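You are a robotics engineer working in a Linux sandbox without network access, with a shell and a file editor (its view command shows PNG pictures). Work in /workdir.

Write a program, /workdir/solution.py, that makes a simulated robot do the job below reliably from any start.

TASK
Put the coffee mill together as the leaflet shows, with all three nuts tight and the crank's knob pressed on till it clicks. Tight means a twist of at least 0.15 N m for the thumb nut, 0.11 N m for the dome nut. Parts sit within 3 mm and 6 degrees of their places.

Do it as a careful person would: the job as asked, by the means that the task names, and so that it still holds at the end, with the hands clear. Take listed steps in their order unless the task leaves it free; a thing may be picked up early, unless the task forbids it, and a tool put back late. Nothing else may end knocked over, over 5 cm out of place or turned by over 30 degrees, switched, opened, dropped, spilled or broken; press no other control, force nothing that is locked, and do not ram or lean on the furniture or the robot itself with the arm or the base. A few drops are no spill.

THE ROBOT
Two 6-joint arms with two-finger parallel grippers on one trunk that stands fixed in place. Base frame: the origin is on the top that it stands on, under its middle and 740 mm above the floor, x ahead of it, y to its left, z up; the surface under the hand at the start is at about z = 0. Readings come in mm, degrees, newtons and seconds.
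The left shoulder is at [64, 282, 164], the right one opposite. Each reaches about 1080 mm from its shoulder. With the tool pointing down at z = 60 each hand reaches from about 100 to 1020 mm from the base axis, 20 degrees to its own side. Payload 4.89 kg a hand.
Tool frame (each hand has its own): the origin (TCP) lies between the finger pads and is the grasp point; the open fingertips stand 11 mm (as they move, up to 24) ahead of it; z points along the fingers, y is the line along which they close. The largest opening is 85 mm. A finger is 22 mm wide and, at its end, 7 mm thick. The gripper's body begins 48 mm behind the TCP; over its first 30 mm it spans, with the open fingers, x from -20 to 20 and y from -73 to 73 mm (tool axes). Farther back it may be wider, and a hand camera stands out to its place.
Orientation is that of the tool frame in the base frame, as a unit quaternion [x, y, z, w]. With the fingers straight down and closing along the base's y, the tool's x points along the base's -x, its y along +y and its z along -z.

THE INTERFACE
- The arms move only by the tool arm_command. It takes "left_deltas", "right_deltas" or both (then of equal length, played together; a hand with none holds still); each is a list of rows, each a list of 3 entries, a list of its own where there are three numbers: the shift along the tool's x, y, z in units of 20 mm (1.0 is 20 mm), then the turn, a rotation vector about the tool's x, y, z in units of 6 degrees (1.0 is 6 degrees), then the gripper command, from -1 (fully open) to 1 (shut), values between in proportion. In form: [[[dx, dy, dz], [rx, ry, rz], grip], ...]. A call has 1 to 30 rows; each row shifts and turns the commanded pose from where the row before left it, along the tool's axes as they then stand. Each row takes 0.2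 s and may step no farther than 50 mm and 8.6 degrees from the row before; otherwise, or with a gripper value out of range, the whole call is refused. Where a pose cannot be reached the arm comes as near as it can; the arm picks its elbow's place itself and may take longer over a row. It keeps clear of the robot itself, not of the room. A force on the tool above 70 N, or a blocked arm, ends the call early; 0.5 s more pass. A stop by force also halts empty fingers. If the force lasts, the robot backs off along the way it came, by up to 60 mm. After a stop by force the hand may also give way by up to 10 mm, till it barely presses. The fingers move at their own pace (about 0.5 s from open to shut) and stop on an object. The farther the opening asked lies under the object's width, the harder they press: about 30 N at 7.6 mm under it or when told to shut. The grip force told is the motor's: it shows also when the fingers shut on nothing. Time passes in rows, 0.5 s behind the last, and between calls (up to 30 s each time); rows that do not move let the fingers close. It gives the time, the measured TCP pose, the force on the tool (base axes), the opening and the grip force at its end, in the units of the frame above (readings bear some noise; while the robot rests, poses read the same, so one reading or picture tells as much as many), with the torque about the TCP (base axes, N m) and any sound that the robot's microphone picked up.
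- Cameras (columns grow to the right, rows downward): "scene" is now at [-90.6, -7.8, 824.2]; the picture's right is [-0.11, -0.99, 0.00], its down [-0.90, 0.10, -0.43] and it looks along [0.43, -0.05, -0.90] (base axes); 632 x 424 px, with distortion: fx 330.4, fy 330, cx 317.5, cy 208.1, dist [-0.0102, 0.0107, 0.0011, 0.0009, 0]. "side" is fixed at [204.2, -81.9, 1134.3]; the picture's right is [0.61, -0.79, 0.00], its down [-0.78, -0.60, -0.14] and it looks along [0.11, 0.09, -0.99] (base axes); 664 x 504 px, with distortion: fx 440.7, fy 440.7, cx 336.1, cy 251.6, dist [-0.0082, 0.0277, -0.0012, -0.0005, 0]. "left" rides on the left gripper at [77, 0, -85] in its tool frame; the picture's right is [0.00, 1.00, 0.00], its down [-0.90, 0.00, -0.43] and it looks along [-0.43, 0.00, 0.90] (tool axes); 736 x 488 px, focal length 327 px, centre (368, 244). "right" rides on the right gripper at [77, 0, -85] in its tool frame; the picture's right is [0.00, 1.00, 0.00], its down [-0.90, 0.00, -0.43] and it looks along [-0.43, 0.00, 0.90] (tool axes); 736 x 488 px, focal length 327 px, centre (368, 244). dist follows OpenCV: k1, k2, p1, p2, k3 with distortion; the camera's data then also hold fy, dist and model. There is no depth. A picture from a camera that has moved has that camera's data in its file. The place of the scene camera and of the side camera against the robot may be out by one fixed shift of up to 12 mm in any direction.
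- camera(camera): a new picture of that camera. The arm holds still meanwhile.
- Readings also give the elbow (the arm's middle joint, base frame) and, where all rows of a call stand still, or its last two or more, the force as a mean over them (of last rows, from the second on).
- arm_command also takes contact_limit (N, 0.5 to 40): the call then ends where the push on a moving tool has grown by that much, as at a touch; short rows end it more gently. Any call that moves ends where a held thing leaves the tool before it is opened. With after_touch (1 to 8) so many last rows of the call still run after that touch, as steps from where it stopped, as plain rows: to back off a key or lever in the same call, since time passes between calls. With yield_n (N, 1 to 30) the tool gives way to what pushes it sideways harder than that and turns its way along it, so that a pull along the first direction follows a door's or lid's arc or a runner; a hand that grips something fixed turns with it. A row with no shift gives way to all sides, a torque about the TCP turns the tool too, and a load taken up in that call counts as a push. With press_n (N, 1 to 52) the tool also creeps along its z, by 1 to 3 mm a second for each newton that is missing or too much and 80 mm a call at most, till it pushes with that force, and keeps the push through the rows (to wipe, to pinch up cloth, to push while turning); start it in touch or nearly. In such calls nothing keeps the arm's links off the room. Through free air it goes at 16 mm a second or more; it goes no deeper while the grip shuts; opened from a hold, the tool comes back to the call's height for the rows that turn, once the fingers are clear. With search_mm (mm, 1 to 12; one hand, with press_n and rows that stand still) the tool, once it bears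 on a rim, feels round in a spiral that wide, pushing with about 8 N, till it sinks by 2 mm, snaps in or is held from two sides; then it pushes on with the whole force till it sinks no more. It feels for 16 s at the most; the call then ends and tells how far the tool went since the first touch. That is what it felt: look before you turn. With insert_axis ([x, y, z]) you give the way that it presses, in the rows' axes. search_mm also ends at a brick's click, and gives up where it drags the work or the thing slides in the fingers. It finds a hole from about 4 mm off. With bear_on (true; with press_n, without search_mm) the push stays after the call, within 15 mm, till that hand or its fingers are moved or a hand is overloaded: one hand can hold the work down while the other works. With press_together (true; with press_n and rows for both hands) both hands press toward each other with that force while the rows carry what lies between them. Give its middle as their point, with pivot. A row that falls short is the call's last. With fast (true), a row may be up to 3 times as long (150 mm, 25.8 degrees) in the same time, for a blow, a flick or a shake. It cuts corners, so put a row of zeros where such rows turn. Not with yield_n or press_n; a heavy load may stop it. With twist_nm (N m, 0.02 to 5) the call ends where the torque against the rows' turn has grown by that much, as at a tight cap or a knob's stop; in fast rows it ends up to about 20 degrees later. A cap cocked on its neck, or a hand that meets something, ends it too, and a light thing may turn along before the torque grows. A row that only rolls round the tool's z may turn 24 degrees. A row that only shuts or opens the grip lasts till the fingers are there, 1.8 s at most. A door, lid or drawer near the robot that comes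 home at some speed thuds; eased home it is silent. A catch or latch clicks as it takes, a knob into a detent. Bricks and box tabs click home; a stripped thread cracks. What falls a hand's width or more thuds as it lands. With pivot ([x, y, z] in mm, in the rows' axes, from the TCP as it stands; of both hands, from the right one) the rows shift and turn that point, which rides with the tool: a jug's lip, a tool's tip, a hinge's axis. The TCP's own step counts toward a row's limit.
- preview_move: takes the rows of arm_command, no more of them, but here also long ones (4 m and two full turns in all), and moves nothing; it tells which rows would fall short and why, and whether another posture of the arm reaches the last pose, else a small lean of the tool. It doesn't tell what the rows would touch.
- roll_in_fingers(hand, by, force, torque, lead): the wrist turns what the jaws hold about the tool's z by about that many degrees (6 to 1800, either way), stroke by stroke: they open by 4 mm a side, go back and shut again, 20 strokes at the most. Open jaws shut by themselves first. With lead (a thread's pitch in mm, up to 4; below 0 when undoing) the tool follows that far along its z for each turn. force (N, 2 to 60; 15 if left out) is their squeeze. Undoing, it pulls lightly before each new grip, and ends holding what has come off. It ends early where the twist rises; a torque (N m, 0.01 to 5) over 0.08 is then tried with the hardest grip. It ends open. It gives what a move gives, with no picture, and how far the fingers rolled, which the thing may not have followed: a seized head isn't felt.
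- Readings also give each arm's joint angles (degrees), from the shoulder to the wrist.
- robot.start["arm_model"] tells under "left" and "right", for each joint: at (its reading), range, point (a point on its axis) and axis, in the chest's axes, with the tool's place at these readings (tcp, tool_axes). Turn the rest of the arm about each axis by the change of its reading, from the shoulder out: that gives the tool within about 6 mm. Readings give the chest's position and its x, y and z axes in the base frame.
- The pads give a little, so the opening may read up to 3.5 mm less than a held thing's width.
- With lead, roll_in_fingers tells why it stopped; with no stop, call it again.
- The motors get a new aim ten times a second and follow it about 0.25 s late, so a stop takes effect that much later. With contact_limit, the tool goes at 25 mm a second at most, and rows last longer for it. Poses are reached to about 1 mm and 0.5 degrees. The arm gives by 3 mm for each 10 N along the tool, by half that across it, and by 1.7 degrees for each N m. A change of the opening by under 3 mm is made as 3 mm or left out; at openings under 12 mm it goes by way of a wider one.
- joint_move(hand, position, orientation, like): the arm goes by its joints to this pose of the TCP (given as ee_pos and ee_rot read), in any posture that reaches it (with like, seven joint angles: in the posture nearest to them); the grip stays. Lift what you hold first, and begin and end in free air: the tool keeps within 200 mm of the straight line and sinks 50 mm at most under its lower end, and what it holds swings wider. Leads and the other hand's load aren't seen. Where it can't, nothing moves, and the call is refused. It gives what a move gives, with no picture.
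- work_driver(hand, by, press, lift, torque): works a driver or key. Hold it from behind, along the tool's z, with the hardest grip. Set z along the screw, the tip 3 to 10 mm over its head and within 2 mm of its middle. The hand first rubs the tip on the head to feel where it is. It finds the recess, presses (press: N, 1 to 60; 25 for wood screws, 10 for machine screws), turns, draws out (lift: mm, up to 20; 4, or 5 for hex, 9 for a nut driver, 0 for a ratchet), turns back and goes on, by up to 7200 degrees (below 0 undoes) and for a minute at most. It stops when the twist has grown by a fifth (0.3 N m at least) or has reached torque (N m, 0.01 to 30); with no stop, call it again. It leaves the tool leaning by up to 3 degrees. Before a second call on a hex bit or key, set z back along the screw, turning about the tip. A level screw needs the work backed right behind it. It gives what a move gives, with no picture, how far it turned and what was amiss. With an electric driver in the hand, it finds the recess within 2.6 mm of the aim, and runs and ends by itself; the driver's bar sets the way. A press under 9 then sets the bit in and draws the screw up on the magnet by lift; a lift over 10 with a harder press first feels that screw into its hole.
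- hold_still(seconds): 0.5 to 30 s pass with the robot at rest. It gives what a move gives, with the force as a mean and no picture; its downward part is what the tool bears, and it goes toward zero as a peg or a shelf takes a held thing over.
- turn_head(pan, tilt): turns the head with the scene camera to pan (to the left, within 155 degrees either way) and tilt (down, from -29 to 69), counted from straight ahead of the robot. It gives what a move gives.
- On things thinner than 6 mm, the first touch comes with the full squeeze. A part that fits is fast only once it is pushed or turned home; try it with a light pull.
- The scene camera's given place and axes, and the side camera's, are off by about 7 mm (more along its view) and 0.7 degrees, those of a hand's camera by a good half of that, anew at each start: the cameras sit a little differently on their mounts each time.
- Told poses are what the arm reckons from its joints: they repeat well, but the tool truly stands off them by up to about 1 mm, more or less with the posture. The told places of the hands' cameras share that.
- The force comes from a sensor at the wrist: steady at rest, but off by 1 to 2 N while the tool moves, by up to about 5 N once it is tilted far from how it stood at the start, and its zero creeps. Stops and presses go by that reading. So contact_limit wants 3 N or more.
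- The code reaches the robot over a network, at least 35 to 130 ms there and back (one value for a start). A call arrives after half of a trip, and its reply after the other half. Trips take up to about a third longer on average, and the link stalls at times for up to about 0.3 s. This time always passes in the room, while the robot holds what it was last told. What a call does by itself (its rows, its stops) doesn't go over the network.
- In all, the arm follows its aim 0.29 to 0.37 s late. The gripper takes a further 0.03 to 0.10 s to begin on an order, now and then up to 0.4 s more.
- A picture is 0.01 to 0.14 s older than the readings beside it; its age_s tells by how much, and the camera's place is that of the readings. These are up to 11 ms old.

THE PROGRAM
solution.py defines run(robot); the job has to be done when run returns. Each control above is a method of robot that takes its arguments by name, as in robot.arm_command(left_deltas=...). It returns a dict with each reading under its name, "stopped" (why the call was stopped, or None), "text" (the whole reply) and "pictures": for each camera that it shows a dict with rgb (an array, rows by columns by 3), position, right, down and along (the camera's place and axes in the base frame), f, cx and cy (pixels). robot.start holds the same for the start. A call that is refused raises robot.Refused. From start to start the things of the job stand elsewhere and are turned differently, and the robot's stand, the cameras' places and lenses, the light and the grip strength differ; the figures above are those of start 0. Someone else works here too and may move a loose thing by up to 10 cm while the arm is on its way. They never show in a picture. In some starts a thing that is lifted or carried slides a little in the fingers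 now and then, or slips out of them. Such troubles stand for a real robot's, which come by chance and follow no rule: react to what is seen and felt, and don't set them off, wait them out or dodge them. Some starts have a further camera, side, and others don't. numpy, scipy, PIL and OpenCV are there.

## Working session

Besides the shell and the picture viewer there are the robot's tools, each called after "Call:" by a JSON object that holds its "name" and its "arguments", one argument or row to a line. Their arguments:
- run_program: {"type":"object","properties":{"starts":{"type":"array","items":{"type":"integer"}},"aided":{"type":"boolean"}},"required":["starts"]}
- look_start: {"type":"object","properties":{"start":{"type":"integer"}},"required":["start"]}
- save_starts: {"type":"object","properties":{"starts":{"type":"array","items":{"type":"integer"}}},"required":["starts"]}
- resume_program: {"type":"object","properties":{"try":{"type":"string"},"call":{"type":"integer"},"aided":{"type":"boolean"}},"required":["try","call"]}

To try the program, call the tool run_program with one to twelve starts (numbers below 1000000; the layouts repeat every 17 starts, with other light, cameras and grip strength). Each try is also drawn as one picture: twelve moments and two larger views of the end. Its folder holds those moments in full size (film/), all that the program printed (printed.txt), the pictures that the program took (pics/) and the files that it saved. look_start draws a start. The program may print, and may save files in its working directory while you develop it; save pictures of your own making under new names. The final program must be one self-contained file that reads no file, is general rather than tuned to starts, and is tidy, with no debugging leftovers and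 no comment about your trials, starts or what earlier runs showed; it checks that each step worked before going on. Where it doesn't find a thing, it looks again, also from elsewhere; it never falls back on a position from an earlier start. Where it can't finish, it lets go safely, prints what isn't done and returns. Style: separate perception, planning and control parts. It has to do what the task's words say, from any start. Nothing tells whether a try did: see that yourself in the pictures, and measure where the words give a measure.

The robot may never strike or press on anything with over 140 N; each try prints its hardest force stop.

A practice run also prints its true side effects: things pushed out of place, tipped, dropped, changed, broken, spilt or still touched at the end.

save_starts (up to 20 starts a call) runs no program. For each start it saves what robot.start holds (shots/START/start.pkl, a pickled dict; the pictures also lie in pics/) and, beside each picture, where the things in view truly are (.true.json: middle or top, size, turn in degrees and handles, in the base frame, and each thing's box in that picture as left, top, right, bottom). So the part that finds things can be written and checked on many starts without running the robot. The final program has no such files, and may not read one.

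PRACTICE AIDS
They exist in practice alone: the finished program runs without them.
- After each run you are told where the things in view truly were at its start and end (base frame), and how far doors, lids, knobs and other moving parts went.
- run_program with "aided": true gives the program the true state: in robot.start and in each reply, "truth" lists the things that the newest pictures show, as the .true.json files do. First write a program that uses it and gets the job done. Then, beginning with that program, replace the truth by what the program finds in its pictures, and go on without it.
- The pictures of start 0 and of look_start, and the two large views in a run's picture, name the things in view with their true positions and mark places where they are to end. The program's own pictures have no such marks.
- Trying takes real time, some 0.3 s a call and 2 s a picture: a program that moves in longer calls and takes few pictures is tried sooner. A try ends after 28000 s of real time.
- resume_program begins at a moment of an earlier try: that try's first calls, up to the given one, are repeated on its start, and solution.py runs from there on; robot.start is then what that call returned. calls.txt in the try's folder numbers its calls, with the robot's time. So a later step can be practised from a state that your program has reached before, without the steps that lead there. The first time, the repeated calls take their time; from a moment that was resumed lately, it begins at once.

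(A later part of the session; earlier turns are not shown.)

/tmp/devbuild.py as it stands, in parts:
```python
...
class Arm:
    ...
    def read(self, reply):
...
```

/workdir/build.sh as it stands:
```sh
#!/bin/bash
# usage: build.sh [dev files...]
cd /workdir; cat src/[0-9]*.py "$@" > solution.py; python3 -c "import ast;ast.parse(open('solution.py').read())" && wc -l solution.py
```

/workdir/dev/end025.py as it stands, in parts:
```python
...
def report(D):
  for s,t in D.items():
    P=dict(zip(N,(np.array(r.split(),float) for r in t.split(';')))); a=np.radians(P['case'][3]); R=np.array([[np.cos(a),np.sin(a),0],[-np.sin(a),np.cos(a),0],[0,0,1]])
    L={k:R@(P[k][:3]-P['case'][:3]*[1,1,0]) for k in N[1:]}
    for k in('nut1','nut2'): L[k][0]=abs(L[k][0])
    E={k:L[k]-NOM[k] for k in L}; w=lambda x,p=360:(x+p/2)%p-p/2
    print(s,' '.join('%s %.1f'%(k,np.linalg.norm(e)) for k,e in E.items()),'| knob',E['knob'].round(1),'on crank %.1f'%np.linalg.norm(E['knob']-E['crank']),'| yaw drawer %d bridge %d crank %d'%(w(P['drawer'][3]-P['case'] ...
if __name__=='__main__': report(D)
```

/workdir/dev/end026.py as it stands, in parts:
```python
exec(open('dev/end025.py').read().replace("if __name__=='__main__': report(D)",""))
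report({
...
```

Call:
{"name": "run_program", "arguments": {
  "starts": [75,76,77,78,79,80,81,82,83,84,85,86],
  "aided": false
}}

```text
start 75: the program ran to its end; ended at 1129 s after 426 calls; force stops 0; side effects: none; picture: runs/027_start75/film.png
truly, at the start (base frame, mm): coffee mill case middle [259.0, -37.0, 74.0], turned -81.0 degrees; grounds drawer middle [462.0, 380.0, 23.0], turned 65.0 degrees; burr shaft middle [194.0, -274.0, 10.0], turned 94.0 degrees; ring burr middle [118.0, -32.0, 10.0], turned -25.0 degrees; copper hopper middle [219.0, 137.0, 20.0], turned -171.0 degrees; mill bridge middle [422.0, 197.0, 5.0], turned -95.0 degrees; nylon bush middle [305.0, 95.0, 5.0], turned 106.0 degrees; setting wheel middle [268.0, -306.0, 4.0], turned -108.0 degrees; mill crank middle [229.0, 286.0, 13.0], turned 120.0 degrees; thumb nut middle [265.0, 390.0, 7.0], turned -38.0 degrees; thumb nut middle [28.0, 91.0, 7.0], turned 107.0 degrees; dome nut middle [184.0, -229.0, 10.0], turned -141.0 degrees; crank knob middle [394.0, -93.0, 15.0], turned 5.0 degrees; mill leaflet middle [562.0, 34.0, 133.0], turned -90.0 degrees; spacer sleeve middle [395.0, 535.0, 22.0], turned 90.0 degrees; espresso coffee pod middle [295.0, 483.0, 22.0], turned -64.0 degrees
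truly, at the end (base frame, mm): coffee mill case middle [280.0, -9.0, 74.0], turned 3.0 degrees; grounds drawer middle [280.0, -28.0, 37.0], turned 3.0 degrees; burr shaft middle [280.0, -9.0, 121.0], turned 87.0 degrees; ring burr middle [279.0, -9.0, 90.0], turned -52.0 degrees; copper hopper middle [279.0, -9.0, 107.0], turned -113.0 degrees; mill bridge middle [280.0, -9.0, 134.0], turned 3.0 degrees; nylon bush middle [280.0, -9.0, 143.0], turned 84.0 degrees; setting wheel middle [280.0, -9.0, 152.0], turned -123.0 degrees; mill crank middle [277.0, 33.0, 171.0], turned 93.0 degrees; thumb nut middle [335.0, -6.0, 146.0], turned -24.0 degrees; thumb nut middle [225.0, -12.0, 146.0], turned -93.0 degrees; dome nut middle [280.0, -9.0, 180.0], turned -20.0 degrees; crank knob middle [275.0, 76.0, 188.0], turned -20.0 degrees; spacer sleeve middle [395.0, 535.0, 22.0], turned 90.0 degrees; espresso coffee pod middle [295.0, 483.0, 22.0], turned -64.0 degrees; espresso coffee pod middle [295.0, 565.0, 22.0], turned -81.0 degrees
The coffee mill is put together.
t 1128.8 calls 426 cpu 181

start 76: the program ran to its end; ended at 990 s after 389 calls; force stops 0; side effects: none; picture: runs/027_start76/film.png
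truly, at the start (base frame, mm): coffee mill case middle [321.0, -197.0, 74.0], turned -38.0 degrees; grounds drawer middle [279.0, 180.0, 23.0], turned 172.0 degrees; burr shaft middle [188.0, -138.0, 58.0], turned -114.0 degrees; ring burr middle [118.0, -282.0, 10.0], turned 62.0 degrees; copper hopper middle [214.0, -440.0, 20.0], turned 61.0 degrees; mill bridge middle [317.0, 288.0, 5.0], turned -5.0 degrees; nylon bush middle [167.0, 108.0, 5.0], turned 12.0 degrees; setting wheel middle [94.0, -121.0, 4.0], turned -67.0 degrees; mill crank middle [91.0, 205.0, 13.0], turned 122.0 degrees; thumb nut middle [375.0, 203.0, 7.0], turned -4.0 degrees; thumb nut middle [315.0, -11.0, 7.0], turned -12.0 degrees; dome nut middle [298.0, 62.0, 10.0], turned 133.0 degrees; crank knob middle [439.0, -410.0, 15.0], turned 136.0 degrees; mill leaflet middle [553.0, -58.0, 133.0], turned -96.0 degrees; tap leaflet middle [384.0, -770.0, 133.0], turned -90.0 degrees
truly, at the end (base frame, mm): coffee mill case middle [340.0, -39.0, 74.0], turned 2.0 degrees; grounds drawer middle [341.0, -60.0, 37.0], turned 3.0 degrees; burr shaft middle [340.0, -39.0, 121.0], turned -95.0 degrees; ring burr middle [340.0, -40.0, 90.0], turned 108.0 degrees; copper hopper middle [341.0, -40.0, 107.0], turned 132.0 degrees; mill bridge middle [341.0, -40.0, 134.0], turned 2.0 degrees; nylon bush middle [341.0, -39.0, 143.0], turned -40.0 degrees; setting wheel middle [341.0, -39.0, 152.0], turned -64.0 degrees; mill crank middle [339.0, 2.0, 171.0], turned 92.0 degrees; thumb nut middle [395.0, -37.0, 146.0], turned 171.0 degrees; thumb nut middle [285.0, -41.0, 146.0], turned 53.0 degrees; dome nut middle [340.0, -39.0, 180.0], turned -128.0 degrees; crank knob middle [338.0, 46.0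, 188.0], turned -155.0 degrees; spacer sleeve middle [395.0, 485.0, 22.0], turned 90.0 degrees; espresso coffee pod middle [295.0, 433.0, 22.0], turned -64.0 degrees; espresso coffee pod middle [295.0, 515.0, 22.0], turned -81.0 degrees
The coffee mill is put together.
t 989.7 calls 389 cpu 148

start 77: the program ran to its end; ended at 912 s after 351 calls; force stops 0; side effects: none; picture: runs/027_start77/film.png
truly, at the start (base frame, mm): coffee mill case middle [326.0, -39.0, 74.0], turned 90.0 degrees; grounds drawer middle [322.0, 106.0, 23.0], turned -85.0 degrees; burr shaft middle [205.0, 22.0, 58.0], turned 46.0 degrees; ring burr middle [288.0, -221.0, 10.0], turned 172.0 degrees; copper hopper middle [415.0, -206.0, 20.0], turned 145.0 degrees; mill bridge middle [498.0, 339.0, 5.0], turned -4.0 degrees; nylon bush middle [188.0, 108.0, 5.0], turned 59.0 degrees; setting wheel middle [185.0, -327.0, 4.0], turned -143.0 degrees; mill crank middle [448.0, 1.0, 13.0], turned 117.0 degrees; thumb nut middle [400.0, 269.0, 7.0], turned -143.0 degrees; thumb nut middle [390.0, 207.0, 7.0], turned -119.0 degrees; dome nut middle [145.0, -258.0, 10.0], turned -165.0 degrees; crank knob middle [383.0, -412.0, 15.0], turned -89.0 degrees; mill leaflet middle [611.0, 2.0, 133.0], turned -93.0 degrees; tap leaflet middle [434.0, -770.0, 133.0], turned -90.0 degrees
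truly, at the end (base frame, mm): coffee mill case middle [340.0, -64.0, 74.0], turned 178.0 degrees; grounds drawer middle [340.0, -44.0, 37.0], turned 178.0 degrees; burr shaft middle [340.0, -64.0, 121.0], turned 171.0 degrees; ring burr middle [340.0, -64.0, 90.0], turned 169.0 degrees; copper hopper middle [340.0, -63.0, 107.0], turned 152.0 degrees; mill bridge middle [340.0, -63.0, 134.0], turned -2.0 degrees; nylon bush middle [340.0, -64.0, 143.0], turned 14.0 degrees; setting wheel middle [340.0, -64.0, 152.0], turned 137.0 degrees; mill crank middle [338.0, -106.0, 171.0], turned -92.0 degrees; thumb nut middle [285.0, -62.0, 146.0], turned -63.0 degrees; thumb nut middle [395.0, -66.0, 146.0], turned 16.0 degrees; dome nut middle [340.0, -64.0, 180.0], turned 28.0 degrees; crank knob middle [337.0, -149.0, 188.0], turned -18.0 degrees; spacer sleeve middle [445.0, 485.0, 22.0], turned 90.0 degrees; espresso coffee pod middle [345.0, 433.0, 22.0], turned -64.0 degrees; espresso coffee pod middle [345.0, 515.0, 22.0], turned -81.0 degrees
The coffee mill is put together.
t 911.8 calls 351 cpu 141

start 78: the program ran to its end; ended at 976 s after 364 calls; force stops 0; side effects: none; picture: runs/027_start78/film.png
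truly, at the start (base frame, mm): coffee mill case middle [168.0, -68.0, 74.0], turned -2.0 degrees; grounds drawer middle [157.0, 144.0, 23.0], turned 38.0 degrees; burr shaft middle [249.0, -245.0, 58.0], turned 87.0 degrees; ring burr middle [315.0, -289.0, 10.0], turned 7.0 degrees; copper hopper middle [387.0, -12.0, 20.0], turned 100.0 degrees; mill bridge middle [447.0, 211.0, 5.0], turned 94.0 degrees; nylon bush middle [396.0, 95.0, 5.0], turned -79.0 degrees; setting wheel middle [168.0, -352.0, 4.0], turned 19.0 degrees; mill crank middle [209.0, 310.0, 13.0], turned -48.0 degrees; thumb nut middle [334.0, 155.0, 7.0], turned 16.0 degrees; thumb nut middle [528.0, 244.0, 7.0], turned -11.0 degrees; dome nut middle [483.0, -49.0, 10.0], turned -20.0 degrees; crank knob middle [387.0, -406.0, 15.0], turned -174.0 degrees; mill leaflet middle [624.0, -44.0, 133.0], turned -89.0 degrees; tap leaflet middle [434.0, -770.0, 133.0], turned -90.0 degrees
truly, at the end (base frame, mm): coffee mill case middle [252.0, -78.0, 74.0], turned 52.0 degrees; grounds drawer middle [267.0, -90.0, 37.0], turned 52.0 degrees; burr shaft middle [252.0, -78.0, 121.0], turned -40.0 degrees; ring burr middle [253.0, -78.0, 90.0], turned 13.0 degrees; copper hopper middle [253.0, -78.0, 107.0], turned 100.0 degrees; mill bridge middle [253.0, -79.0, 134.0], turned 52.0 degrees; nylon bush middle [252.0, -79.0, 143.0], turned -146.0 degrees; setting wheel middle [252.0, -79.0, 152.0], turned 67.0 degrees; mill crank middle [219.0, -53.0, 171.0], turned 143.0 degrees; thumb nut middle [219.0, -121.0, 146.0], turned 180.0 degrees; thumb nut middle [286.0, -35.0, 146.0], turned 157.0 degrees; dome nut middle [252.0, -78.0, 180.0], turned -96.0 degrees; crank knob middle [184.0, -27.0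, 189.0], turned -53.0 degrees; spacer sleeve middle [445.0, 485.0, 22.0], turned 90.0 degrees; espresso coffee pod middle [345.0, 433.0, 22.0], turned -64.0 degrees; espresso coffee pod middle [345.0, 515.0, 22.0], turned -81.0 degrees
Trying again: the crank slipped out of the fingers.
The coffee mill is put together.
t 975.7 calls 364 cpu 156

start 79: the program ran to its end; ended at 1032 s after 366 calls; force stops 0; side effects: none; picture: runs/027_start79/film.png
truly, at the start (base frame, mm): coffee mill case middle [330.0, -40.0, 74.0], turned -90.0 degrees; grounds drawer middle [271.0, 123.0, 23.0], turned 171.0 degrees; burr shaft middle [357.0, -201.0, 58.0], turned -57.0 degrees; ring burr middle [221.0, -425.0, 10.0], turned -44.0 degrees; copper hopper middle [470.0, -302.0, 20.0], turned 116.0 degrees; mill bridge middle [439.0, 320.0, 5.0], turned -106.0 degrees; nylon bush middle [314.0, 369.0, 5.0], turned -102.0 degrees; setting wheel middle [343.0, -296.0, 4.0], turned -81.0 degrees; mill crank middle [107.0, 234.0, 13.0], turned -130.0 degrees; thumb nut middle [246.0, 311.0, 7.0], turned 23.0 degrees; thumb nut middle [208.0, -78.0, 7.0], turned 28.0 degrees; dome nut middle [184.0, -224.0, 10.0], turned -153.0 degrees; crank knob middle [280.0, -181.0, 15.0], turned -129.0 degrees; mill leaflet middle [588.0, -8.0, 133.0], turned -91.0 degrees; spacer sleeve middle [445.0, 485.0, 22.0], turned 90.0 degrees; espresso coffee pod middle [345.0, 433.0, 22.0], turned -64.0 degrees
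truly, at the end (base frame, mm): coffee mill case middle [336.0, -38.0, 74.0], turned -91.0 degrees; grounds drawer middle [317.0, -39.0, 37.0], turned -91.0 degrees; burr shaft middle [336.0, -38.0, 121.0], turned 172.0 degrees; ring burr middle [337.0, -39.0, 90.0], turned 30.0 degrees; copper hopper middle [336.0, -38.0, 107.0], turned 145.0 degrees; mill bridge middle [336.0, -38.0, 134.0], turned -92.0 degrees; nylon bush middle [336.0, -38.0, 143.0], turned -180.0 degrees; setting wheel middle [337.0, -38.0, 152.0], turned -99.0 degrees; mill crank middle [378.0, -39.0, 171.0], turned -1.0 degrees; thumb nut middle [335.0, -93.0, 146.0], turned 142.0 degrees; thumb nut middle [338.0, 17.0, 146.0], turned 42.0 degrees; dome nut middle [337.0, -38.0, 180.0], turned 127.0 degrees; crank knob middle [422.0, -40.0, 188.0], turned -83.0 degrees; spacer sleeve middle [445.0, 485.0, 22.0], turned 90.0 degrees; espresso coffee pod middle [345.0, 433.0, 22.0], turned -64.0 degrees; espresso coffee pod middle [345.0, 515.0, 22.0], turned -81.0 degrees
The coffee mill is put together.
t 1032.4 calls 366 cpu 149

start 80: the program ran to its end; ended at 998 s after 399 calls; force stops 0; side effects: none; picture: runs/027_start80/film.png
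truly, at the start (base frame, mm): coffee mill case middle [418.0, -52.0, 74.0], turned 101.0 degrees; grounds drawer middle [328.0, 241.0, 23.0], turned 176.0 degrees; burr shaft middle [201.0, -10.0, 58.0], turned 26.0 degrees; ring burr middle [165.0, -122.0, 10.0], turned -107.0 degrees; copper hopper middle [559.0, -248.0, 20.0], turned -6.0 degrees; mill bridge middle [394.0, 86.0, 5.0], turned 15.0 degrees; nylon bush middle [436.0, 190.0, 5.0], turned 75.0 degrees; setting wheel middle [263.0, -181.0, 4.0], turned -99.0 degrees; mill crank middle [273.0, 430.0, 13.0], turned 64.0 degrees; thumb nut middle [542.0, 338.0, 7.0], turned -26.0 degrees; thumb nut middle [197.0, 170.0, 7.0], turned -170.0 degrees; dome nut middle [305.0, -101.0, 10.0], turned 87.0 degrees; crank knob middle [363.0, -209.0, 15.0], turned 4.0 degrees; mill leaflet middle [630.0, 56.0, 133.0], turned -90.0 degrees; espresso coffee pod middle [345.0, 533.0, 22.0], turned -64.0 degrees
truly, at the end (base frame, mm): coffee mill case middle [283.0, 79.0, 74.0], turned 159.0 degrees; grounds drawer middle [290.0, 98.0, 37.0], turned 159.0 degrees; burr shaft middle [283.0, 80.0, 121.0], turned -116.0 degrees; ring burr middle [283.0, 79.0, 90.0], turned -143.0 degrees; copper hopper middle [283.0, 80.0, 107.0], turned -9.0 degrees; mill bridge middle [282.0, 80.0, 134.0], turned -21.0 degrees; nylon bush middle [283.0, 80.0, 143.0], turned 19.0 degrees; setting wheel middle [283.0, 80.0, 152.0], turned -142.0 degrees; mill crank middle [268.0, 40.0, 171.0], turned -110.0 degrees; thumb nut middle [232.0, 99.0, 146.0], turned 6.0 degrees; thumb nut middle [334.0, 60.0, 146.0], turned 129.0 degrees; dome nut middle [282.0, 79.0, 180.0], turned 135.0 degrees; crank knob middle [254.0, -1.0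, 188.0], turned -97.0 degrees; tap leaflet middle [434.0, -670.0, 133.0], turned -90.0 degrees; espresso coffee pod middle [345.0, 533.0, 22.0], turned -64.0 degrees; spacer sleeve middle [445.0, 585.0, 22.0], turned 90.0 degrees
Trying again: the bridge is no longer in its place.
Trying again: the case slipped out of the fingers.
Trying again: the hopper slipped out of the fingers.
The coffee mill is put together.
t 998.1 calls 399 cpu 160

start 81: the program ran to its end; ended at 985 s after 369 calls; force stops 0; side effects: none; picture: runs/027_start81/film.png
truly, at the start (base frame, mm): coffee mill case middle [264.0, -35.0, 74.0], turned 92.0 degrees; grounds drawer middle [334.0, 109.0, 23.0], turned -93.0 degrees; burr shaft middle [135.0, -109.0, 58.0], turned -37.0 degrees; ring burr middle [465.0, -393.0, 10.0], turned -6.0 degrees; copper hopper middle [443.0, -103.0, 20.0], turned -87.0 degrees; mill bridge middle [395.0, 289.0, 5.0], turned 165.0 degrees; nylon bush middle [154.0, 172.0, 5.0], turned 18.0 degrees; setting wheel middle [326.0, -241.0, 4.0], turned -92.0 degrees; mill crank middle [106.0, 252.0, 13.0], turned 156.0 degrees; thumb nut middle [371.0, 204.0, 7.0], turned 45.0 degrees; thumb nut middle [413.0, 1.0, 7.0], turned -5.0 degrees; dome nut middle [394.0, -291.0, 10.0], turned 159.0 degrees; crank knob middle [337.0, -175.0, 15.0], turned 0.0 degrees; mill leaflet middle [614.0, 26.0, 133.0], turned -89.0 degrees; espresso coffee pod middle [345.0, 433.0, 22.0], turned -64.0 degrees; spacer sleeve middle [445.0, 485.0, 22.0], turned 90.0 degrees
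truly, at the end (base frame, mm): coffee mill case middle [299.0, -56.0, 74.0], turned 177.0 degrees; grounds drawer middle [300.0, -36.0, 37.0], turned 177.0 degrees; burr shaft middle [299.0, -56.0, 121.0], turned 170.0 degrees; ring burr middle [300.0, -56.0, 90.0], turned -12.0 degrees; copper hopper middle [300.0, -56.0, 107.0], turned -74.0 degrees; mill bridge middle [300.0, -55.0, 134.0], turned 177.0 degrees; nylon bush middle [300.0, -56.0, 143.0], turned -4.0 degrees; setting wheel middle [300.0, -56.0, 152.0], turned -113.0 degrees; mill crank middle [297.0, -98.0, 170.0], turned -93.0 degrees; thumb nut middle [244.0, -53.0, 146.0], turned 171.0 degrees; thumb nut middle [354.0, -58.0, 146.0], turned -162.0 degrees; dome nut middle [299.0, -57.0, 180.0], turned -176.0 degrees; crank knob middle [295.0, -142.0, 188.0], turned 33.0 degrees; spacer sleeve middle [445.0, 485.0, 22.0], turned 90.0 degrees; espresso coffee pod middle [345.0, 433.0, 22.0], turned -64.0 degrees; espresso coffee pod middle [345.0, 515.0, 22.0], turned -81.0 degrees
The coffee mill is put together.
t 984.6 calls 369 cpu 148

start 82: the program ran to its end; ended at 948 s after 354 calls; force stops 0; side effects: none; picture: runs/027_start82/film.png
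truly, at the start (base frame, mm): coffee mill case middle [274.0, 36.0, 74.0], turned 6.0 degrees; grounds drawer middle [333.0, 229.0, 23.0], turned 104.0 degrees; burr shaft middle [400.0, -136.0, 58.0], turned 42.0 degrees; ring burr middle [136.0, -13.0, 10.0], turned -62.0 degrees; copper hopper middle [532.0, -378.0, 20.0], turned -23.0 degrees; mill bridge middle [515.0, 275.0, 5.0], turned 170.0 degrees; nylon bush middle [490.0, 195.0, 5.0], turned 73.0 degrees; setting wheel middle [344.0, -326.0, 4.0], turned 69.0 degrees; mill crank middle [435.0, 91.0, 13.0], turned 82.0 degrees; thumb nut middle [145.0, 261.0, 7.0], turned -55.0 degrees; thumb nut middle [225.0, 155.0, 7.0], turned -15.0 degrees; dome nut middle [414.0, -218.0, 10.0], turned 96.0 degrees; crank knob middle [219.0, -262.0, 15.0], turned 17.0 degrees; mill leaflet middle [632.0, -20.0, 133.0], turned -90.0 degrees; spacer sleeve middle [445.0, 535.0, 22.0], turned 90.0 degrees; espresso coffee pod middle [345.0, 483.0, 22.0], turned -64.0 degrees
truly, at the end (base frame, mm): coffee mill case middle [275.0, 41.0, 74.0], turned 5.0 degrees; grounds drawer middle [276.0, 22.0, 37.0], turned 5.0 degrees; burr shaft middle [275.0, 41.0, 121.0], turned 89.0 degrees; ring burr middle [275.0, 41.0, 90.0], turned 21.0 degrees; copper hopper middle [275.0, 40.0, 107.0], turned -70.0 degrees; mill bridge middle [275.0, 40.0, 134.0], turned -175.0 degrees; nylon bush middle [275.0, 41.0, 143.0], turned 64.0 degrees; setting wheel middle [275.0, 41.0, 152.0], turned 60.0 degrees; mill crank middle [271.0, 82.0, 171.0], turned 95.0 degrees; thumb nut middle [329.0, 46.0, 146.0], turned 177.0 degrees; thumb nut middle [220.0, 36.0, 146.0], turned 164.0 degrees; dome nut middle [275.0, 41.0, 180.0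], turned -31.0 degrees; crank knob middle [267.0, 125.0, 189.0], turned 43.0 degrees; espresso coffee pod middle [345.0, 483.0, 22.0], turned -64.0 degrees; spacer sleeve middle [445.0, 535.0, 22.0], turned 90.0 degrees; espresso coffee pod middle [345.0, 565.0, 22.0], turned -81.0 degrees
The coffee mill is put together.
t 948.3 calls 354 cpu 136

start 83: the program ran to its end; ended at 992 s after 387 calls; force stops 0; side effects: none; picture: runs/027_start83/film.png
truly, at the start (base frame, mm): coffee mill case middle [265.0, -157.0, 74.0], turned -94.0 degrees; grounds drawer middle [241.0, 191.0, 23.0], turned -91.0 degrees; burr shaft middle [115.0, -9.0, 58.0], turned -10.0 degrees; ring burr middle [275.0, 21.0, 10.0], turned 119.0 degrees; copper hopper middle [395.0, -310.0, 20.0], turned -165.0 degrees; mill bridge middle [374.0, 365.0, 5.0], turned 15.0 degrees; nylon bush middle [117.0, 146.0, 5.0], turned -52.0 degrees; setting wheel middle [183.0, 27.0, 4.0], turned -63.0 degrees; mill crank middle [224.0, 356.0, 13.0], turned -47.0 degrees; thumb nut middle [349.0, 92.0, 7.0], turned 28.0 degrees; thumb nut middle [398.0, 104.0, 7.0], turned -143.0 degrees; dome nut middle [64.0, -216.0, 10.0], turned 87.0 degrees; crank knob middle [233.0, -396.0, 15.0], turned -8.0 degrees; mill leaflet middle [572.0, 11.0, 133.0], turned -87.0 degrees
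truly, at the end (base frame, mm): coffee mill case middle [342.0, -76.0, 74.0], turned -73.0 degrees; grounds drawer middle [324.0, -82.0, 37.0], turned -73.0 degrees; burr shaft middle [342.0, -76.0, 121.0], turned -170.0 degrees; ring burr middle [342.0, -76.0, 90.0], turned 91.0 degrees; copper hopper middle [342.0, -75.0, 107.0], turned -108.0 degrees; mill bridge middle [341.0, -77.0, 134.0], turned -73.0 degrees; nylon bush middle [342.0, -76.0, 143.0], turned -99.0 degrees; setting wheel middle [342.0, -76.0, 152.0], turned -64.0 degrees; mill crank middle [382.0, -65.0, 171.0], turned 15.0 degrees; thumb nut middle [326.0, -23.0, 146.0], turned 142.0 degrees; thumb nut middle [358.0, -129.0, 146.0], turned -56.0 degrees; dome nut middle [342.0, -76.0, 180.0], turned 7.0 degrees; crank knob middle [424.0, -53.0, 189.0], turned -67.0 degrees; spacer sleeve middle [395.0, 535.0, 22.0], turned 90.0 degrees; espresso coffee pod middle [295.0, 483.0, 22.0], turned -64.0 degrees; espresso coffee pod middle [295.0, 565.0, 22.0], turned -81.0 degrees
The coffee mill is put together.
t 992.3 calls 387 cpu 155

start 84: the program ran to its end; ended at 946 s after 348 calls; force stops 0; side effects: none; picture: runs/027_start84/film.png
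truly, at the start (base frame, mm): coffee mill case middle [259.0, -27.0, 74.0], turned 84.0 degrees; grounds drawer middle [224.0, 290.0, 23.0], turned 104.0 degrees; burr shaft middle [456.0, 1.0, 58.0], turned -65.0 degrees; ring burr middle [282.0, -216.0, 10.0], turned 75.0 degrees; copper hopper middle [409.0, -165.0, 20.0], turned 159.0 degrees; mill bridge middle [368.0, 13.0, 5.0], turned -98.0 degrees; nylon bush middle [136.0, 71.0, 5.0], turned -170.0 degrees; setting wheel middle [280.0, -404.0, 4.0], turned -128.0 degrees; mill crank middle [311.0, 117.0, 13.0], turned 83.0 degrees; thumb nut middle [281.0, -139.0, 7.0], turned -90.0 degrees; thumb nut middle [381.0, 254.0, 7.0], turned -75.0 degrees; dome nut middle [180.0, -235.0, 10.0], turned 85.0 degrees; crank knob middle [517.0, -347.0, 15.0], turned 46.0 degrees; mill leaflet middle [622.0, 21.0, 133.0], turned -89.0 degrees; tap leaflet middle [434.0, -770.0, 133.0], turned -90.0 degrees
truly, at the end (base frame, mm): coffee mill case middle [254.0, -22.0, 74.0], turned 84.0 degrees; grounds drawer middle [273.0, -24.0, 37.0], turned 84.0 degrees; burr shaft middle [254.0, -22.0, 121.0], turned -13.0 degrees; ring burr middle [254.0, -22.0, 90.0], turned 9.0 degrees; copper hopper middle [254.0, -22.0, 107.0], turned 137.0 degrees; mill bridge middle [255.0, -22.0, 134.0], turned -96.0 degrees; nylon bush middle [254.0, -22.0, 143.0], turned 157.0 degrees; setting wheel middle [254.0, -22.0, 152.0], turned -145.0 degrees; mill crank middle [213.0, -18.0, 171.0], turned 174.0 degrees; thumb nut middle [248.0, -77.0, 146.0], turned 30.0 degrees; thumb nut middle [260.0, 32.0, 146.0], turned 58.0 degrees; dome nut middle [254.0, -22.0, 180.0], turned 5.0 degrees; crank knob middle [169.0, -13.0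, 189.0], turned 85.0 degrees; spacer sleeve middle [445.0, 485.0, 22.0], turned 90.0 degrees; espresso coffee pod middle [345.0, 433.0, 22.0], turned -64.0 degrees; espresso coffee pod middle [345.0, 515.0, 22.0], turned -81.0 degrees
The coffee mill is put together.
t 945.6 calls 348 cpu 133

start 85: the program ran to its end; ended at 999 s after 394 calls; force stops 0; side effects: none; picture: runs/027_start85/film.png
truly, at the start (base frame, mm): coffee mill case middle [254.0, 8.0, 74.0], turned -93.0 degrees; grounds drawer middle [187.0, 174.0, 23.0], turned 173.0 degrees; burr shaft middle [227.0, -297.0, 58.0], turned -33.0 degrees; ring burr middle [193.0, -399.0, 10.0], turned -124.0 degrees; copper hopper middle [200.0, -177.0, 20.0], turned -120.0 degrees; mill bridge middle [290.0, 375.0, 5.0], turned -177.0 degrees; nylon bush middle [189.0, 358.0, 5.0], turned 119.0 degrees; setting wheel middle [355.0, -334.0, 4.0], turned -175.0 degrees; mill crank middle [131.0, 1.0, 13.0], turned 87.0 degrees; thumb nut middle [365.0, 263.0, 7.0], turned -144.0 degrees; thumb nut middle [314.0, 159.0, 7.0], turned -19.0 degrees; dome nut middle [369.0, -246.0, 10.0], turned 172.0 degrees; crank knob middle [324.0, -187.0, 15.0], turned 84.0 degrees; mill leaflet middle [561.0, 9.0, 133.0], turned -93.0 degrees; spacer sleeve middle [395.0, 535.0, 22.0], turned 90.0 degrees; espresso coffee pod middle [295.0, 483.0, 22.0], turned -64.0 degrees
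truly, at the end (base frame, mm): coffee mill case middle [344.0, 18.0, 74.0], turned -120.0 degrees; grounds drawer middle [327.0, 29.0, 37.0], turned -120.0 degrees; burr shaft middle [344.0, 19.0, 121.0], turned 142.0 degrees; ring burr middle [344.0, 18.0, 90.0], turned 117.0 degrees; copper hopper middle [344.0, 19.0, 107.0], turned -89.0 degrees; mill bridge middle [343.0, 18.0, 134.0], turned 60.0 degrees; nylon bush middle [344.0, 18.0, 143.0], turned 31.0 degrees; setting wheel middle [344.0, 18.0, 152.0], turned -169.0 degrees; mill crank middle [380.0, -3.0, 171.0], turned -31.0 degrees; thumb nut middle [316.0, -29.0, 146.0], turned -60.0 degrees; thumb nut middle [372.0, 66.0, 146.0], turned -174.0 degrees; dome nut middle [344.0, 18.0, 180.0], turned -167.0 degrees; crank knob middle [417.0, -26.0, 188.0], turned 58.0 degrees; spacer sleeve middle [395.0, 535.0, 22.0], turned 90.0 degrees; espresso coffee pod middle [295.0, 483.0, 22.0], turned -64.0 degrees; espresso coffee pod middle [295.0, 565.0, 22.0], turned -81.0 degrees
The coffee mill is put together.
t 999.3 calls 394 cpu 154

start 86: the program ran to its end; ended at 1006 s after 376 calls; force stops 0; side effects: none; picture: runs/027_start86/film.png
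truly, at the start (base frame, mm): coffee mill case middle [333.0, -72.0, 74.0], turned -97.0 degrees; grounds drawer middle [374.0, 89.0, 23.0], turned 87.0 degrees; burr shaft middle [329.0, -273.0, 58.0], turned 61.0 degrees; ring burr middle [150.0, 50.0, 10.0], turned 44.0 degrees; copper hopper middle [524.0, -351.0, 20.0], turned -133.0 degrees; mill bridge middle [252.0, 116.0, 5.0], turned -85.0 degrees; nylon bush middle [451.0, -13.0, 5.0], turned 54.0 degrees; setting wheel middle [208.0, -305.0, 4.0], turned -131.0 degrees; mill crank middle [125.0, 178.0, 13.0], turned -52.0 degrees; thumb nut middle [439.0, 193.0, 7.0], turned 86.0 degrees; thumb nut middle [304.0, 254.0, 7.0], turned -147.0 degrees; dome nut middle [219.0, -198.0, 10.0], turned -88.0 degrees; crank knob middle [322.0, -354.0, 15.0], turned -60.0 degrees; mill leaflet middle [623.0, -27.0, 133.0], turned -88.0 degrees; espresso coffee pod middle [345.0, 433.0, 22.0], turned -64.0 degrees; spacer sleeve middle [445.0, 485.0, 22.0], turned 90.0 degrees
truly, at the end (base frame, mm): coffee mill case middle [330.0, -70.0, 74.0], turned -88.0 degrees; grounds drawer middle [311.0, -71.0, 37.0], turned -88.0 degrees; burr shaft middle [330.0, -70.0, 121.0], turned 174.0 degrees; ring burr middle [331.0, -70.0, 90.0], turned 60.0 degrees; copper hopper middle [331.0, -70.0, 107.0], turned -56.0 degrees; mill bridge middle [330.0, -70.0, 134.0], turned -89.0 degrees; nylon bush middle [330.0, -70.0, 143.0], turned 41.0 degrees; setting wheel middle [330.0, -70.0, 152.0], turned -162.0 degrees; mill crank middle [372.0, -70.0, 171.0], turned 1.0 degrees; thumb nut middle [329.0, -15.0, 146.0], turned -140.0 degrees; thumb nut middle [332.0, -125.0, 146.0], turned -126.0 degrees; dome nut middle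 [331.0, -70.0, 180.0], turned 172.0 degrees; crank knob middle [416.0, -69.0, 188.0], turned -53.0 degrees; spacer sleeve middle [445.0, 485.0, 22.0], turned 90.0 degrees; espresso coffee pod middle [345.0, 433.0, 22.0], turned -64.0 degrees; espresso coffee pod middle [345.0, 515.0, 22.0], turned -81.0 degrees
The coffee mill is put together.
t 1005.8 calls 376 cpu 142
```

```bash
cd /workdir; cat > dev/end027.py <<'E'
exec(open('dev/end025.py').read().replace("if __name__=='__main__': report(D)",""))
report({
75:"280 -9 74 3;280 -28 37 3;280 -9 121 0;279 -9 90 0;279 -9 107 0;280 -9 134 3;280 -9 143 0;280 -9 152 0;277 33 171 93;335 -6 146 0;225 -12 146 0;280 -9 180 0;275 76 188 0",
76:"340 -39 74 2;341 -60 37 3;340 -39 121 0;340 -40 90 0;341 -40 107 0;341 -40 134 2;341 -39 143 0;341 -39 152 0;339 2 171 92;395 -37 146 0;285 -41 146 0;340 -39 180 0;338 46 188 0",
77:"340 -64 74 178;340 -44 37 178;340 -64 121 0;340 -64 90 0;340 -63 107 0;340 -63 134 -2;340 -64 143 0;340 -64 152 0;338 -106 171 -92;285 -62 146 0;395 -66 146 0;340 -64 180 0;337 -149 188 0",
78:"252 -78 74 52;267 -90 37 52;252 -78 121 0;253 -78 90 0;253 -78 107 0;253 -79 134 52;252 -79 143 0;252 -79 152 0;219 -53 171 143;219 -121 146 0;286 -35 146 0;252 -78 180 0;184 -27 189 0",
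79:"336 -38 74 -91;317 -39 37 -91;336 -38 121 0;337 -39 90 0;336 -38 107 0;336 -38 134 -92;336 -38 143 0;337 -38 152 0;378 -39 171 -1;335 -93 146 0;338 17 146 0;337 -38 180 0;422 -40 188 0",
80:"283 79 74 159;290 98 37 159;283 80 121 0;283 79 90 0;283 80 107 0;282 80 134 -21;283 80 143 0;283 80 152 0;268 40 171 -110;232 99 146 0;334 60 146 0;282 79 180 0;254 -1 188 0",
81:"299 -56 74 177;300 -36 37 177;299 -56 121 0;300 -56 90 0;300 -56 107 0;300 -55 134 177;300 -56 143 0;300 -56 152 0;297 -98 170 -93;244 -53 146 0;354 -58 146 0;299 -57 180 0;295 -142 188 0",
82:"275 41 74 5;276 22 37 5;275 41 121 0;275 41 90 0;275 40 107 0;275 40 134 -175;275 41 143 0;275 41 152 0;271 82 171 95;329 46 146 0;220 36 146 0;275 41 180 0;267 125 189 0",
83:"342 -76 74 -73;324 -82 37 -73;342 -76 121 0;342 -76 90 0;342 -75 107 0;341 -77 134 -73;342 -76 143 0;342 -76 152 0;382 -65 171 15;326 -23 146 0;358 -129 146 0;342 -76 180 0;424 -53 189 0",
84:"254 -22 74 84;273 -24 37 84;254 -22 121 0;254 -22 90 0;254 -22 107 0;255 -22 134 -96;254 -22 143 0;254 -22 152 0;213 -18 171 174;248 -77 146 0;260 32 146 0;254 -22 180 0;169 -13 189 0",
85:"344 18 74 -120;327 29 37 -120;344 19 121 0;344 18 90 0;344 19 107 0;343 18 134 60;344 18 143 0;344 18 152 0;380 -3 171 -31;316 -29 146 0;372 66 146 0;344 18 180 0;417 -26 188 0",
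86:"330 -70 74 -88;311 -71 37 -88;330 -70 121 0;331 -70 90 0;331 -70 107 0;330 -70 134 -89;330 -70 143 0;330 -70 152 0;372 -70 171 1;329 -15 146 0;332 -125 146 0;331 -70 180 0;416 -69 188 0"})
E
python3 dev/end027.py; for s in 75 76 77 78 79 80 81 82 83 84 85 86; do echo "== $s"; grep -c "torque asked" runs/027_start$s/log.txt; grep -i "heard" runs/027_start$s/log.txt | cut -c1-200 | sort | uniq -c | head -8; done
```

```text
75 drawer 1.1 shaft 0.0 ring 1.0 hopper 1.0 bridge 0.5 bush 0.5 wheel 0.0 crank 1.0 nut1 0.1 nut2 0.1 dome 0.0 knob 1.1 | knob [-0.5  0.1 -1. ] on crank 1.1 | yaw drawer 0 bridge 0 crank 0
76 drawer 1.6 shaft 0.0 ring 1.0 hopper 1.4 bridge 1.5 bush 1.1 wheel 1.0 crank 0.7 nut1 0.1 nut2 0.1 dome 0.0 knob 1.4 | knob [ 1.  0. -1.] on crank 1.2 | yaw drawer 1 bridge 0 crank 0
77 drawer 0.9 shaft 0.0 ring 0.0 hopper 1.0 bridge 1.1 bush 0.5 wheel 0.0 crank 0.8 nut1 0.1 nut2 0.1 dome 0.0 knob 1.0 | knob [ 0.   0.1 -1. ] on crank 1.2 | yaw drawer 0 bridge 0 crank 0
78 drawer 0.3 shaft 0.0 ring 1.0 hopper 1.0 bridge 1.5 bush 1.1 wheel 1.0 crank 0.6 nut1 0.9 nut2 0.4 dome 0.0 knob 1.7 | knob [-1.7 -0.   0. ] on crank 1.1 | yaw drawer 0 bridge 0 crank 1
79 drawer 1.4 shaft 0.0 ring 1.4 hopper 0.0 bridge 0.5 bush 0.5 wheel 1.0 crank 0.6 nut1 0.0 nut2 1.0 dome 1.0 knob 1.5 | knob [ 0.5  1.  -1. ] on crank 1.1 | yaw drawer 0 bridge -1 crank 0
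80 drawer 0.9 shaft 1.0 ring 0.0 hopper 1.0 bridge 1.5 bush 1.1 wheel 1.0 crank 0.3 nut1 0.5 nut2 0.8 dome 1.0 knob 1.9 | knob [-1.6  0.1 -1. ] on crank 1.9 | yaw drawer 0 bridge 0 crank 1
81 drawer 0.6 shaft 0.0 ring 1.0 hopper 1.0 bridge 1.5 bush 1.1 wheel 1.0 crank 1.2 nut1 0.1 nut2 0.9 dome 1.0 knob 1.6 | knob [-0.5  1.1 -1. ] on crank 0.6 | yaw drawer 0 bridge 0 crank 0
82 drawer 0.8 shaft 0.0 ring 0.0 hopper 1.0 bridge 1.1 bush 0.5 wheel 0.0 crank 0.5 nut1 0.8 nut2 0.3 dome 0.0 knob 0.9 | knob [-0.6 -0.6  0. ] on crank 0.4 | yaw drawer 0 bridge 0 crank 0
83 drawer 0.6 shaft 0.0 ring 0.0 hopper 1.0 bridge 1.5 bush 0.5 wheel 0.0 crank 1.2 nut1 0.4 nut2 0.4 dome 0.0 knob 2.0 | knob [2.  0.1 0. ] on crank 0.8 | yaw drawer 0 bridge 0 crank -2
84 drawer 0.3 shaft 0.0 ring 0.0 hopper 0.0 bridge 1.1 bush 0.5 wheel 0.0 crank 0.4 nut1 0.4 nut2 0.7 dome 0.0 knob 0.5 | knob [0.1 0.5 0. ] on crank 0.9 | yaw drawer 0 bridge 0 crank 0
85 drawer 1.3 shaft 1.0 ring 0.0 hopper 1.0 bridge 1.1 bush 0.5 wheel 0.0 crank 0.3 nut1 0.8 nut2 0.6 dome 0.0 knob 1.9 | knob [ 1.6  0.2 -1. ] on crank 1.7 | yaw drawer 0 bridge 0 crank -1
86 drawer 0.5 shaft 0.0 ring 1.0 hopper 1.0 bridge 0.5 bush 0.5 wheel 0.0 crank 1.5 nut1 0.9 nut2 0.1 dome 1.0 knob 2.4 | knob [ 2.  1. -1.] on crank 1.2 | yaw drawer 0 bridge -1 crank -1
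== 75
3
      1 [419 1112s] arm_ r 7 {'contact_limit': 4.0} pos (274.8 76.0 208.8) F (0.5 -0.2 -0.3) M (0.10 -0.05 0.03) gap 31.2 | heard: snap / stopped in row 7 (right hand): the force on the tool changed by as muc
== 76
3
      1 [373 960s] arm_ r 5 {'press_n': 24, 'insert_axis': '(0.01 0.01 1.00)'} pos (336.7 46.4 232.7) F (1.0 0.4 23.9) M (-0.22 0.08 0.00) gap 0.0 | heard: snap
== 77
3
      1 [345 896s] arm_ r 7 {'contact_limit': 4.0} pos (336.5 -147.9 209.7) F (1.7 -0.1 -0.7) M (0.01 0.13 0.00) gap 31.2 | heard: snap / stopped in row 7 (right hand): the force on the tool changed by as muc
== 78
3
      1 [358 964s] arm_ r 5 {'press_n': 24, 'insert_axis': '(0.01 -0.00 1.00)'} pos (183.8 -26.1 232.7) F (-2.2 0.0 24.6) M (-0.02 0.10 0.02) gap 0.0 | heard: snap
== 79
3
      1 [356 1005s] arm_ l 8 {'contact_limit': 4.0} pos (422.7 -39.6 234.0) F (1.4 -0.3 0.7) M (0.02 0.20 -0.01) gap 0.0 | heard: snap / stopped in row 8 (left hand): the force on the tool changed by as much 
== 80
3
      1 [384 967s] arm_ l 5 {'press_n': 24, 'insert_axis': '(-0.00 0.01 1.00)'} pos (254.6 -1.1 231.9) F (-3.0 -1.7 23.7) M (-0.05 -0.10 0.04) gap 0.0 | heard: snap
== 81
3
      1 [363 971s] arm_ l 5 {'press_n': 24, 'insert_axis': '(0.00 0.01 1.00)'} pos (294.2 -141.7 232.1) F (0.4 0.5 24.7) M (0.10 0.09 0.02) gap 0.0 | heard: snap
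== 82
3
      1 [348 935s] arm_ l 7 {'contact_limit': 4.0} pos (267.5 124.4 209.2) F (0.3 -0.5 -1.3) M (0.12 -0.09 0.02) gap 31.6 | heard: snap / stopped in row 7 (left hand): the force on the tool changed by as much
== 83
3
      1 [371 961s] arm_ r 5 {'press_n': 24, 'insert_axis': '(0.00 -0.00 1.00)'} pos (423.0 -49.5 232.1) F (-1.6 1.4 24.1) M (-0.30 0.09 -0.03) gap 0.0 | heard: snap
== 84
3
      1 [342 933s] arm_ r 7 {'contact_limit': 4.0} pos (170.0 -13.0 210.0) F (0.7 0.2 -0.2) M (0.04 -0.01 0.05) gap 31.7 | heard: snap / stopped in row 7 (right hand): the force on the tool changed by as much
== 85
3
      1 [386 980s] arm_ l 5 {'press_n': 24, 'insert_axis': '(0.00 0.00 1.00)'} pos (418.1 -24.9 232.5) F (-2.1 1.6 23.0) M (0.04 0.08 0.00) gap 0.0 | heard: snap
== 86
3
      1 [361 975s] arm_ r 5 {'press_n': 14, 'insert_axis': '(-0.00 0.00 1.00)'} pos (415.6 -67.8 232.7) F (1.8 -1.0 12.7) M (-0.05 0.19 0.04) gap 0.0 | heard: snap
```

View /workdir/runs/027_start80/film.png

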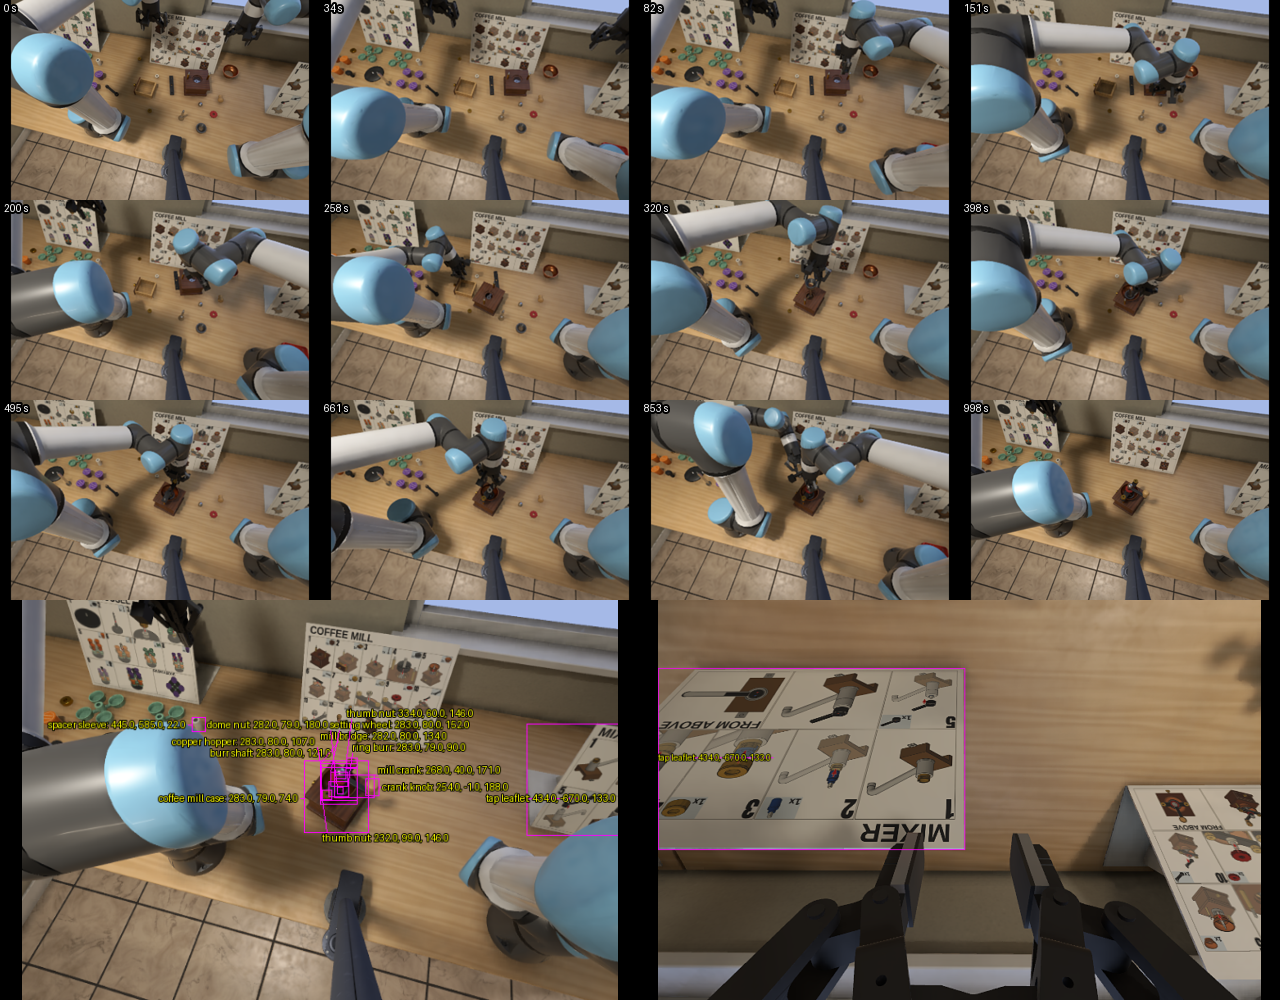

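```bash
cd /workdir; ./build.sh; awk 'length>120' solution.py | wc -l; grep -n "#" solution.py | grep -v "====" | grep -v "# --" ; grep -n "print(\|open(\|pickle\|import " solution.py; python3 -m pyflakes solution.py 2>&1 | head; cp solution.py v/final_c.py; rm -rf src_027; cp -r src src_027; md5sum solution.py
```

```text
2504 solution.py
0
29:# Geometry
351:# The mill's parts
559:# Perception
1042:# Planning
1413:# Control
1996:    # The crank's weight tilts the shaft as far as the bridge lets it, so the bridge is drawn the other way.
2007:# In this order, the first nut's turning drags the bridge toward its bias, not away from it.
9:import contextlib
10:import copy
11:import functools
12:import itertools
13:import typing
15:import cv2
16:import numpy as np
17:from scipy import ndimage
18:from scipy.optimize import least_squares
19:from scipy.spatial.transform import Rotation
1384:def footprint(low, high, step=10.0):
1392:    under = footprint((-66, -66), (66, 66))
1393:    lane = footprint((-56, -205), (56, -66))
1684:        arm.taken, arm.imprint = load.local, Imprint(picture, load.kind.solid, load.pose)
2455:                print(f"Trying again: {trouble}.")
2501:        print("The coffee mill is put together.")
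2503:        print(f"Stopped: {trouble}. Not done: " + "; ".join(name for name, _ in steps) + ".")
python3.13: No module named pyflakes
b0e7dceae5dda49bae905d38f09160fa  solution.py
```

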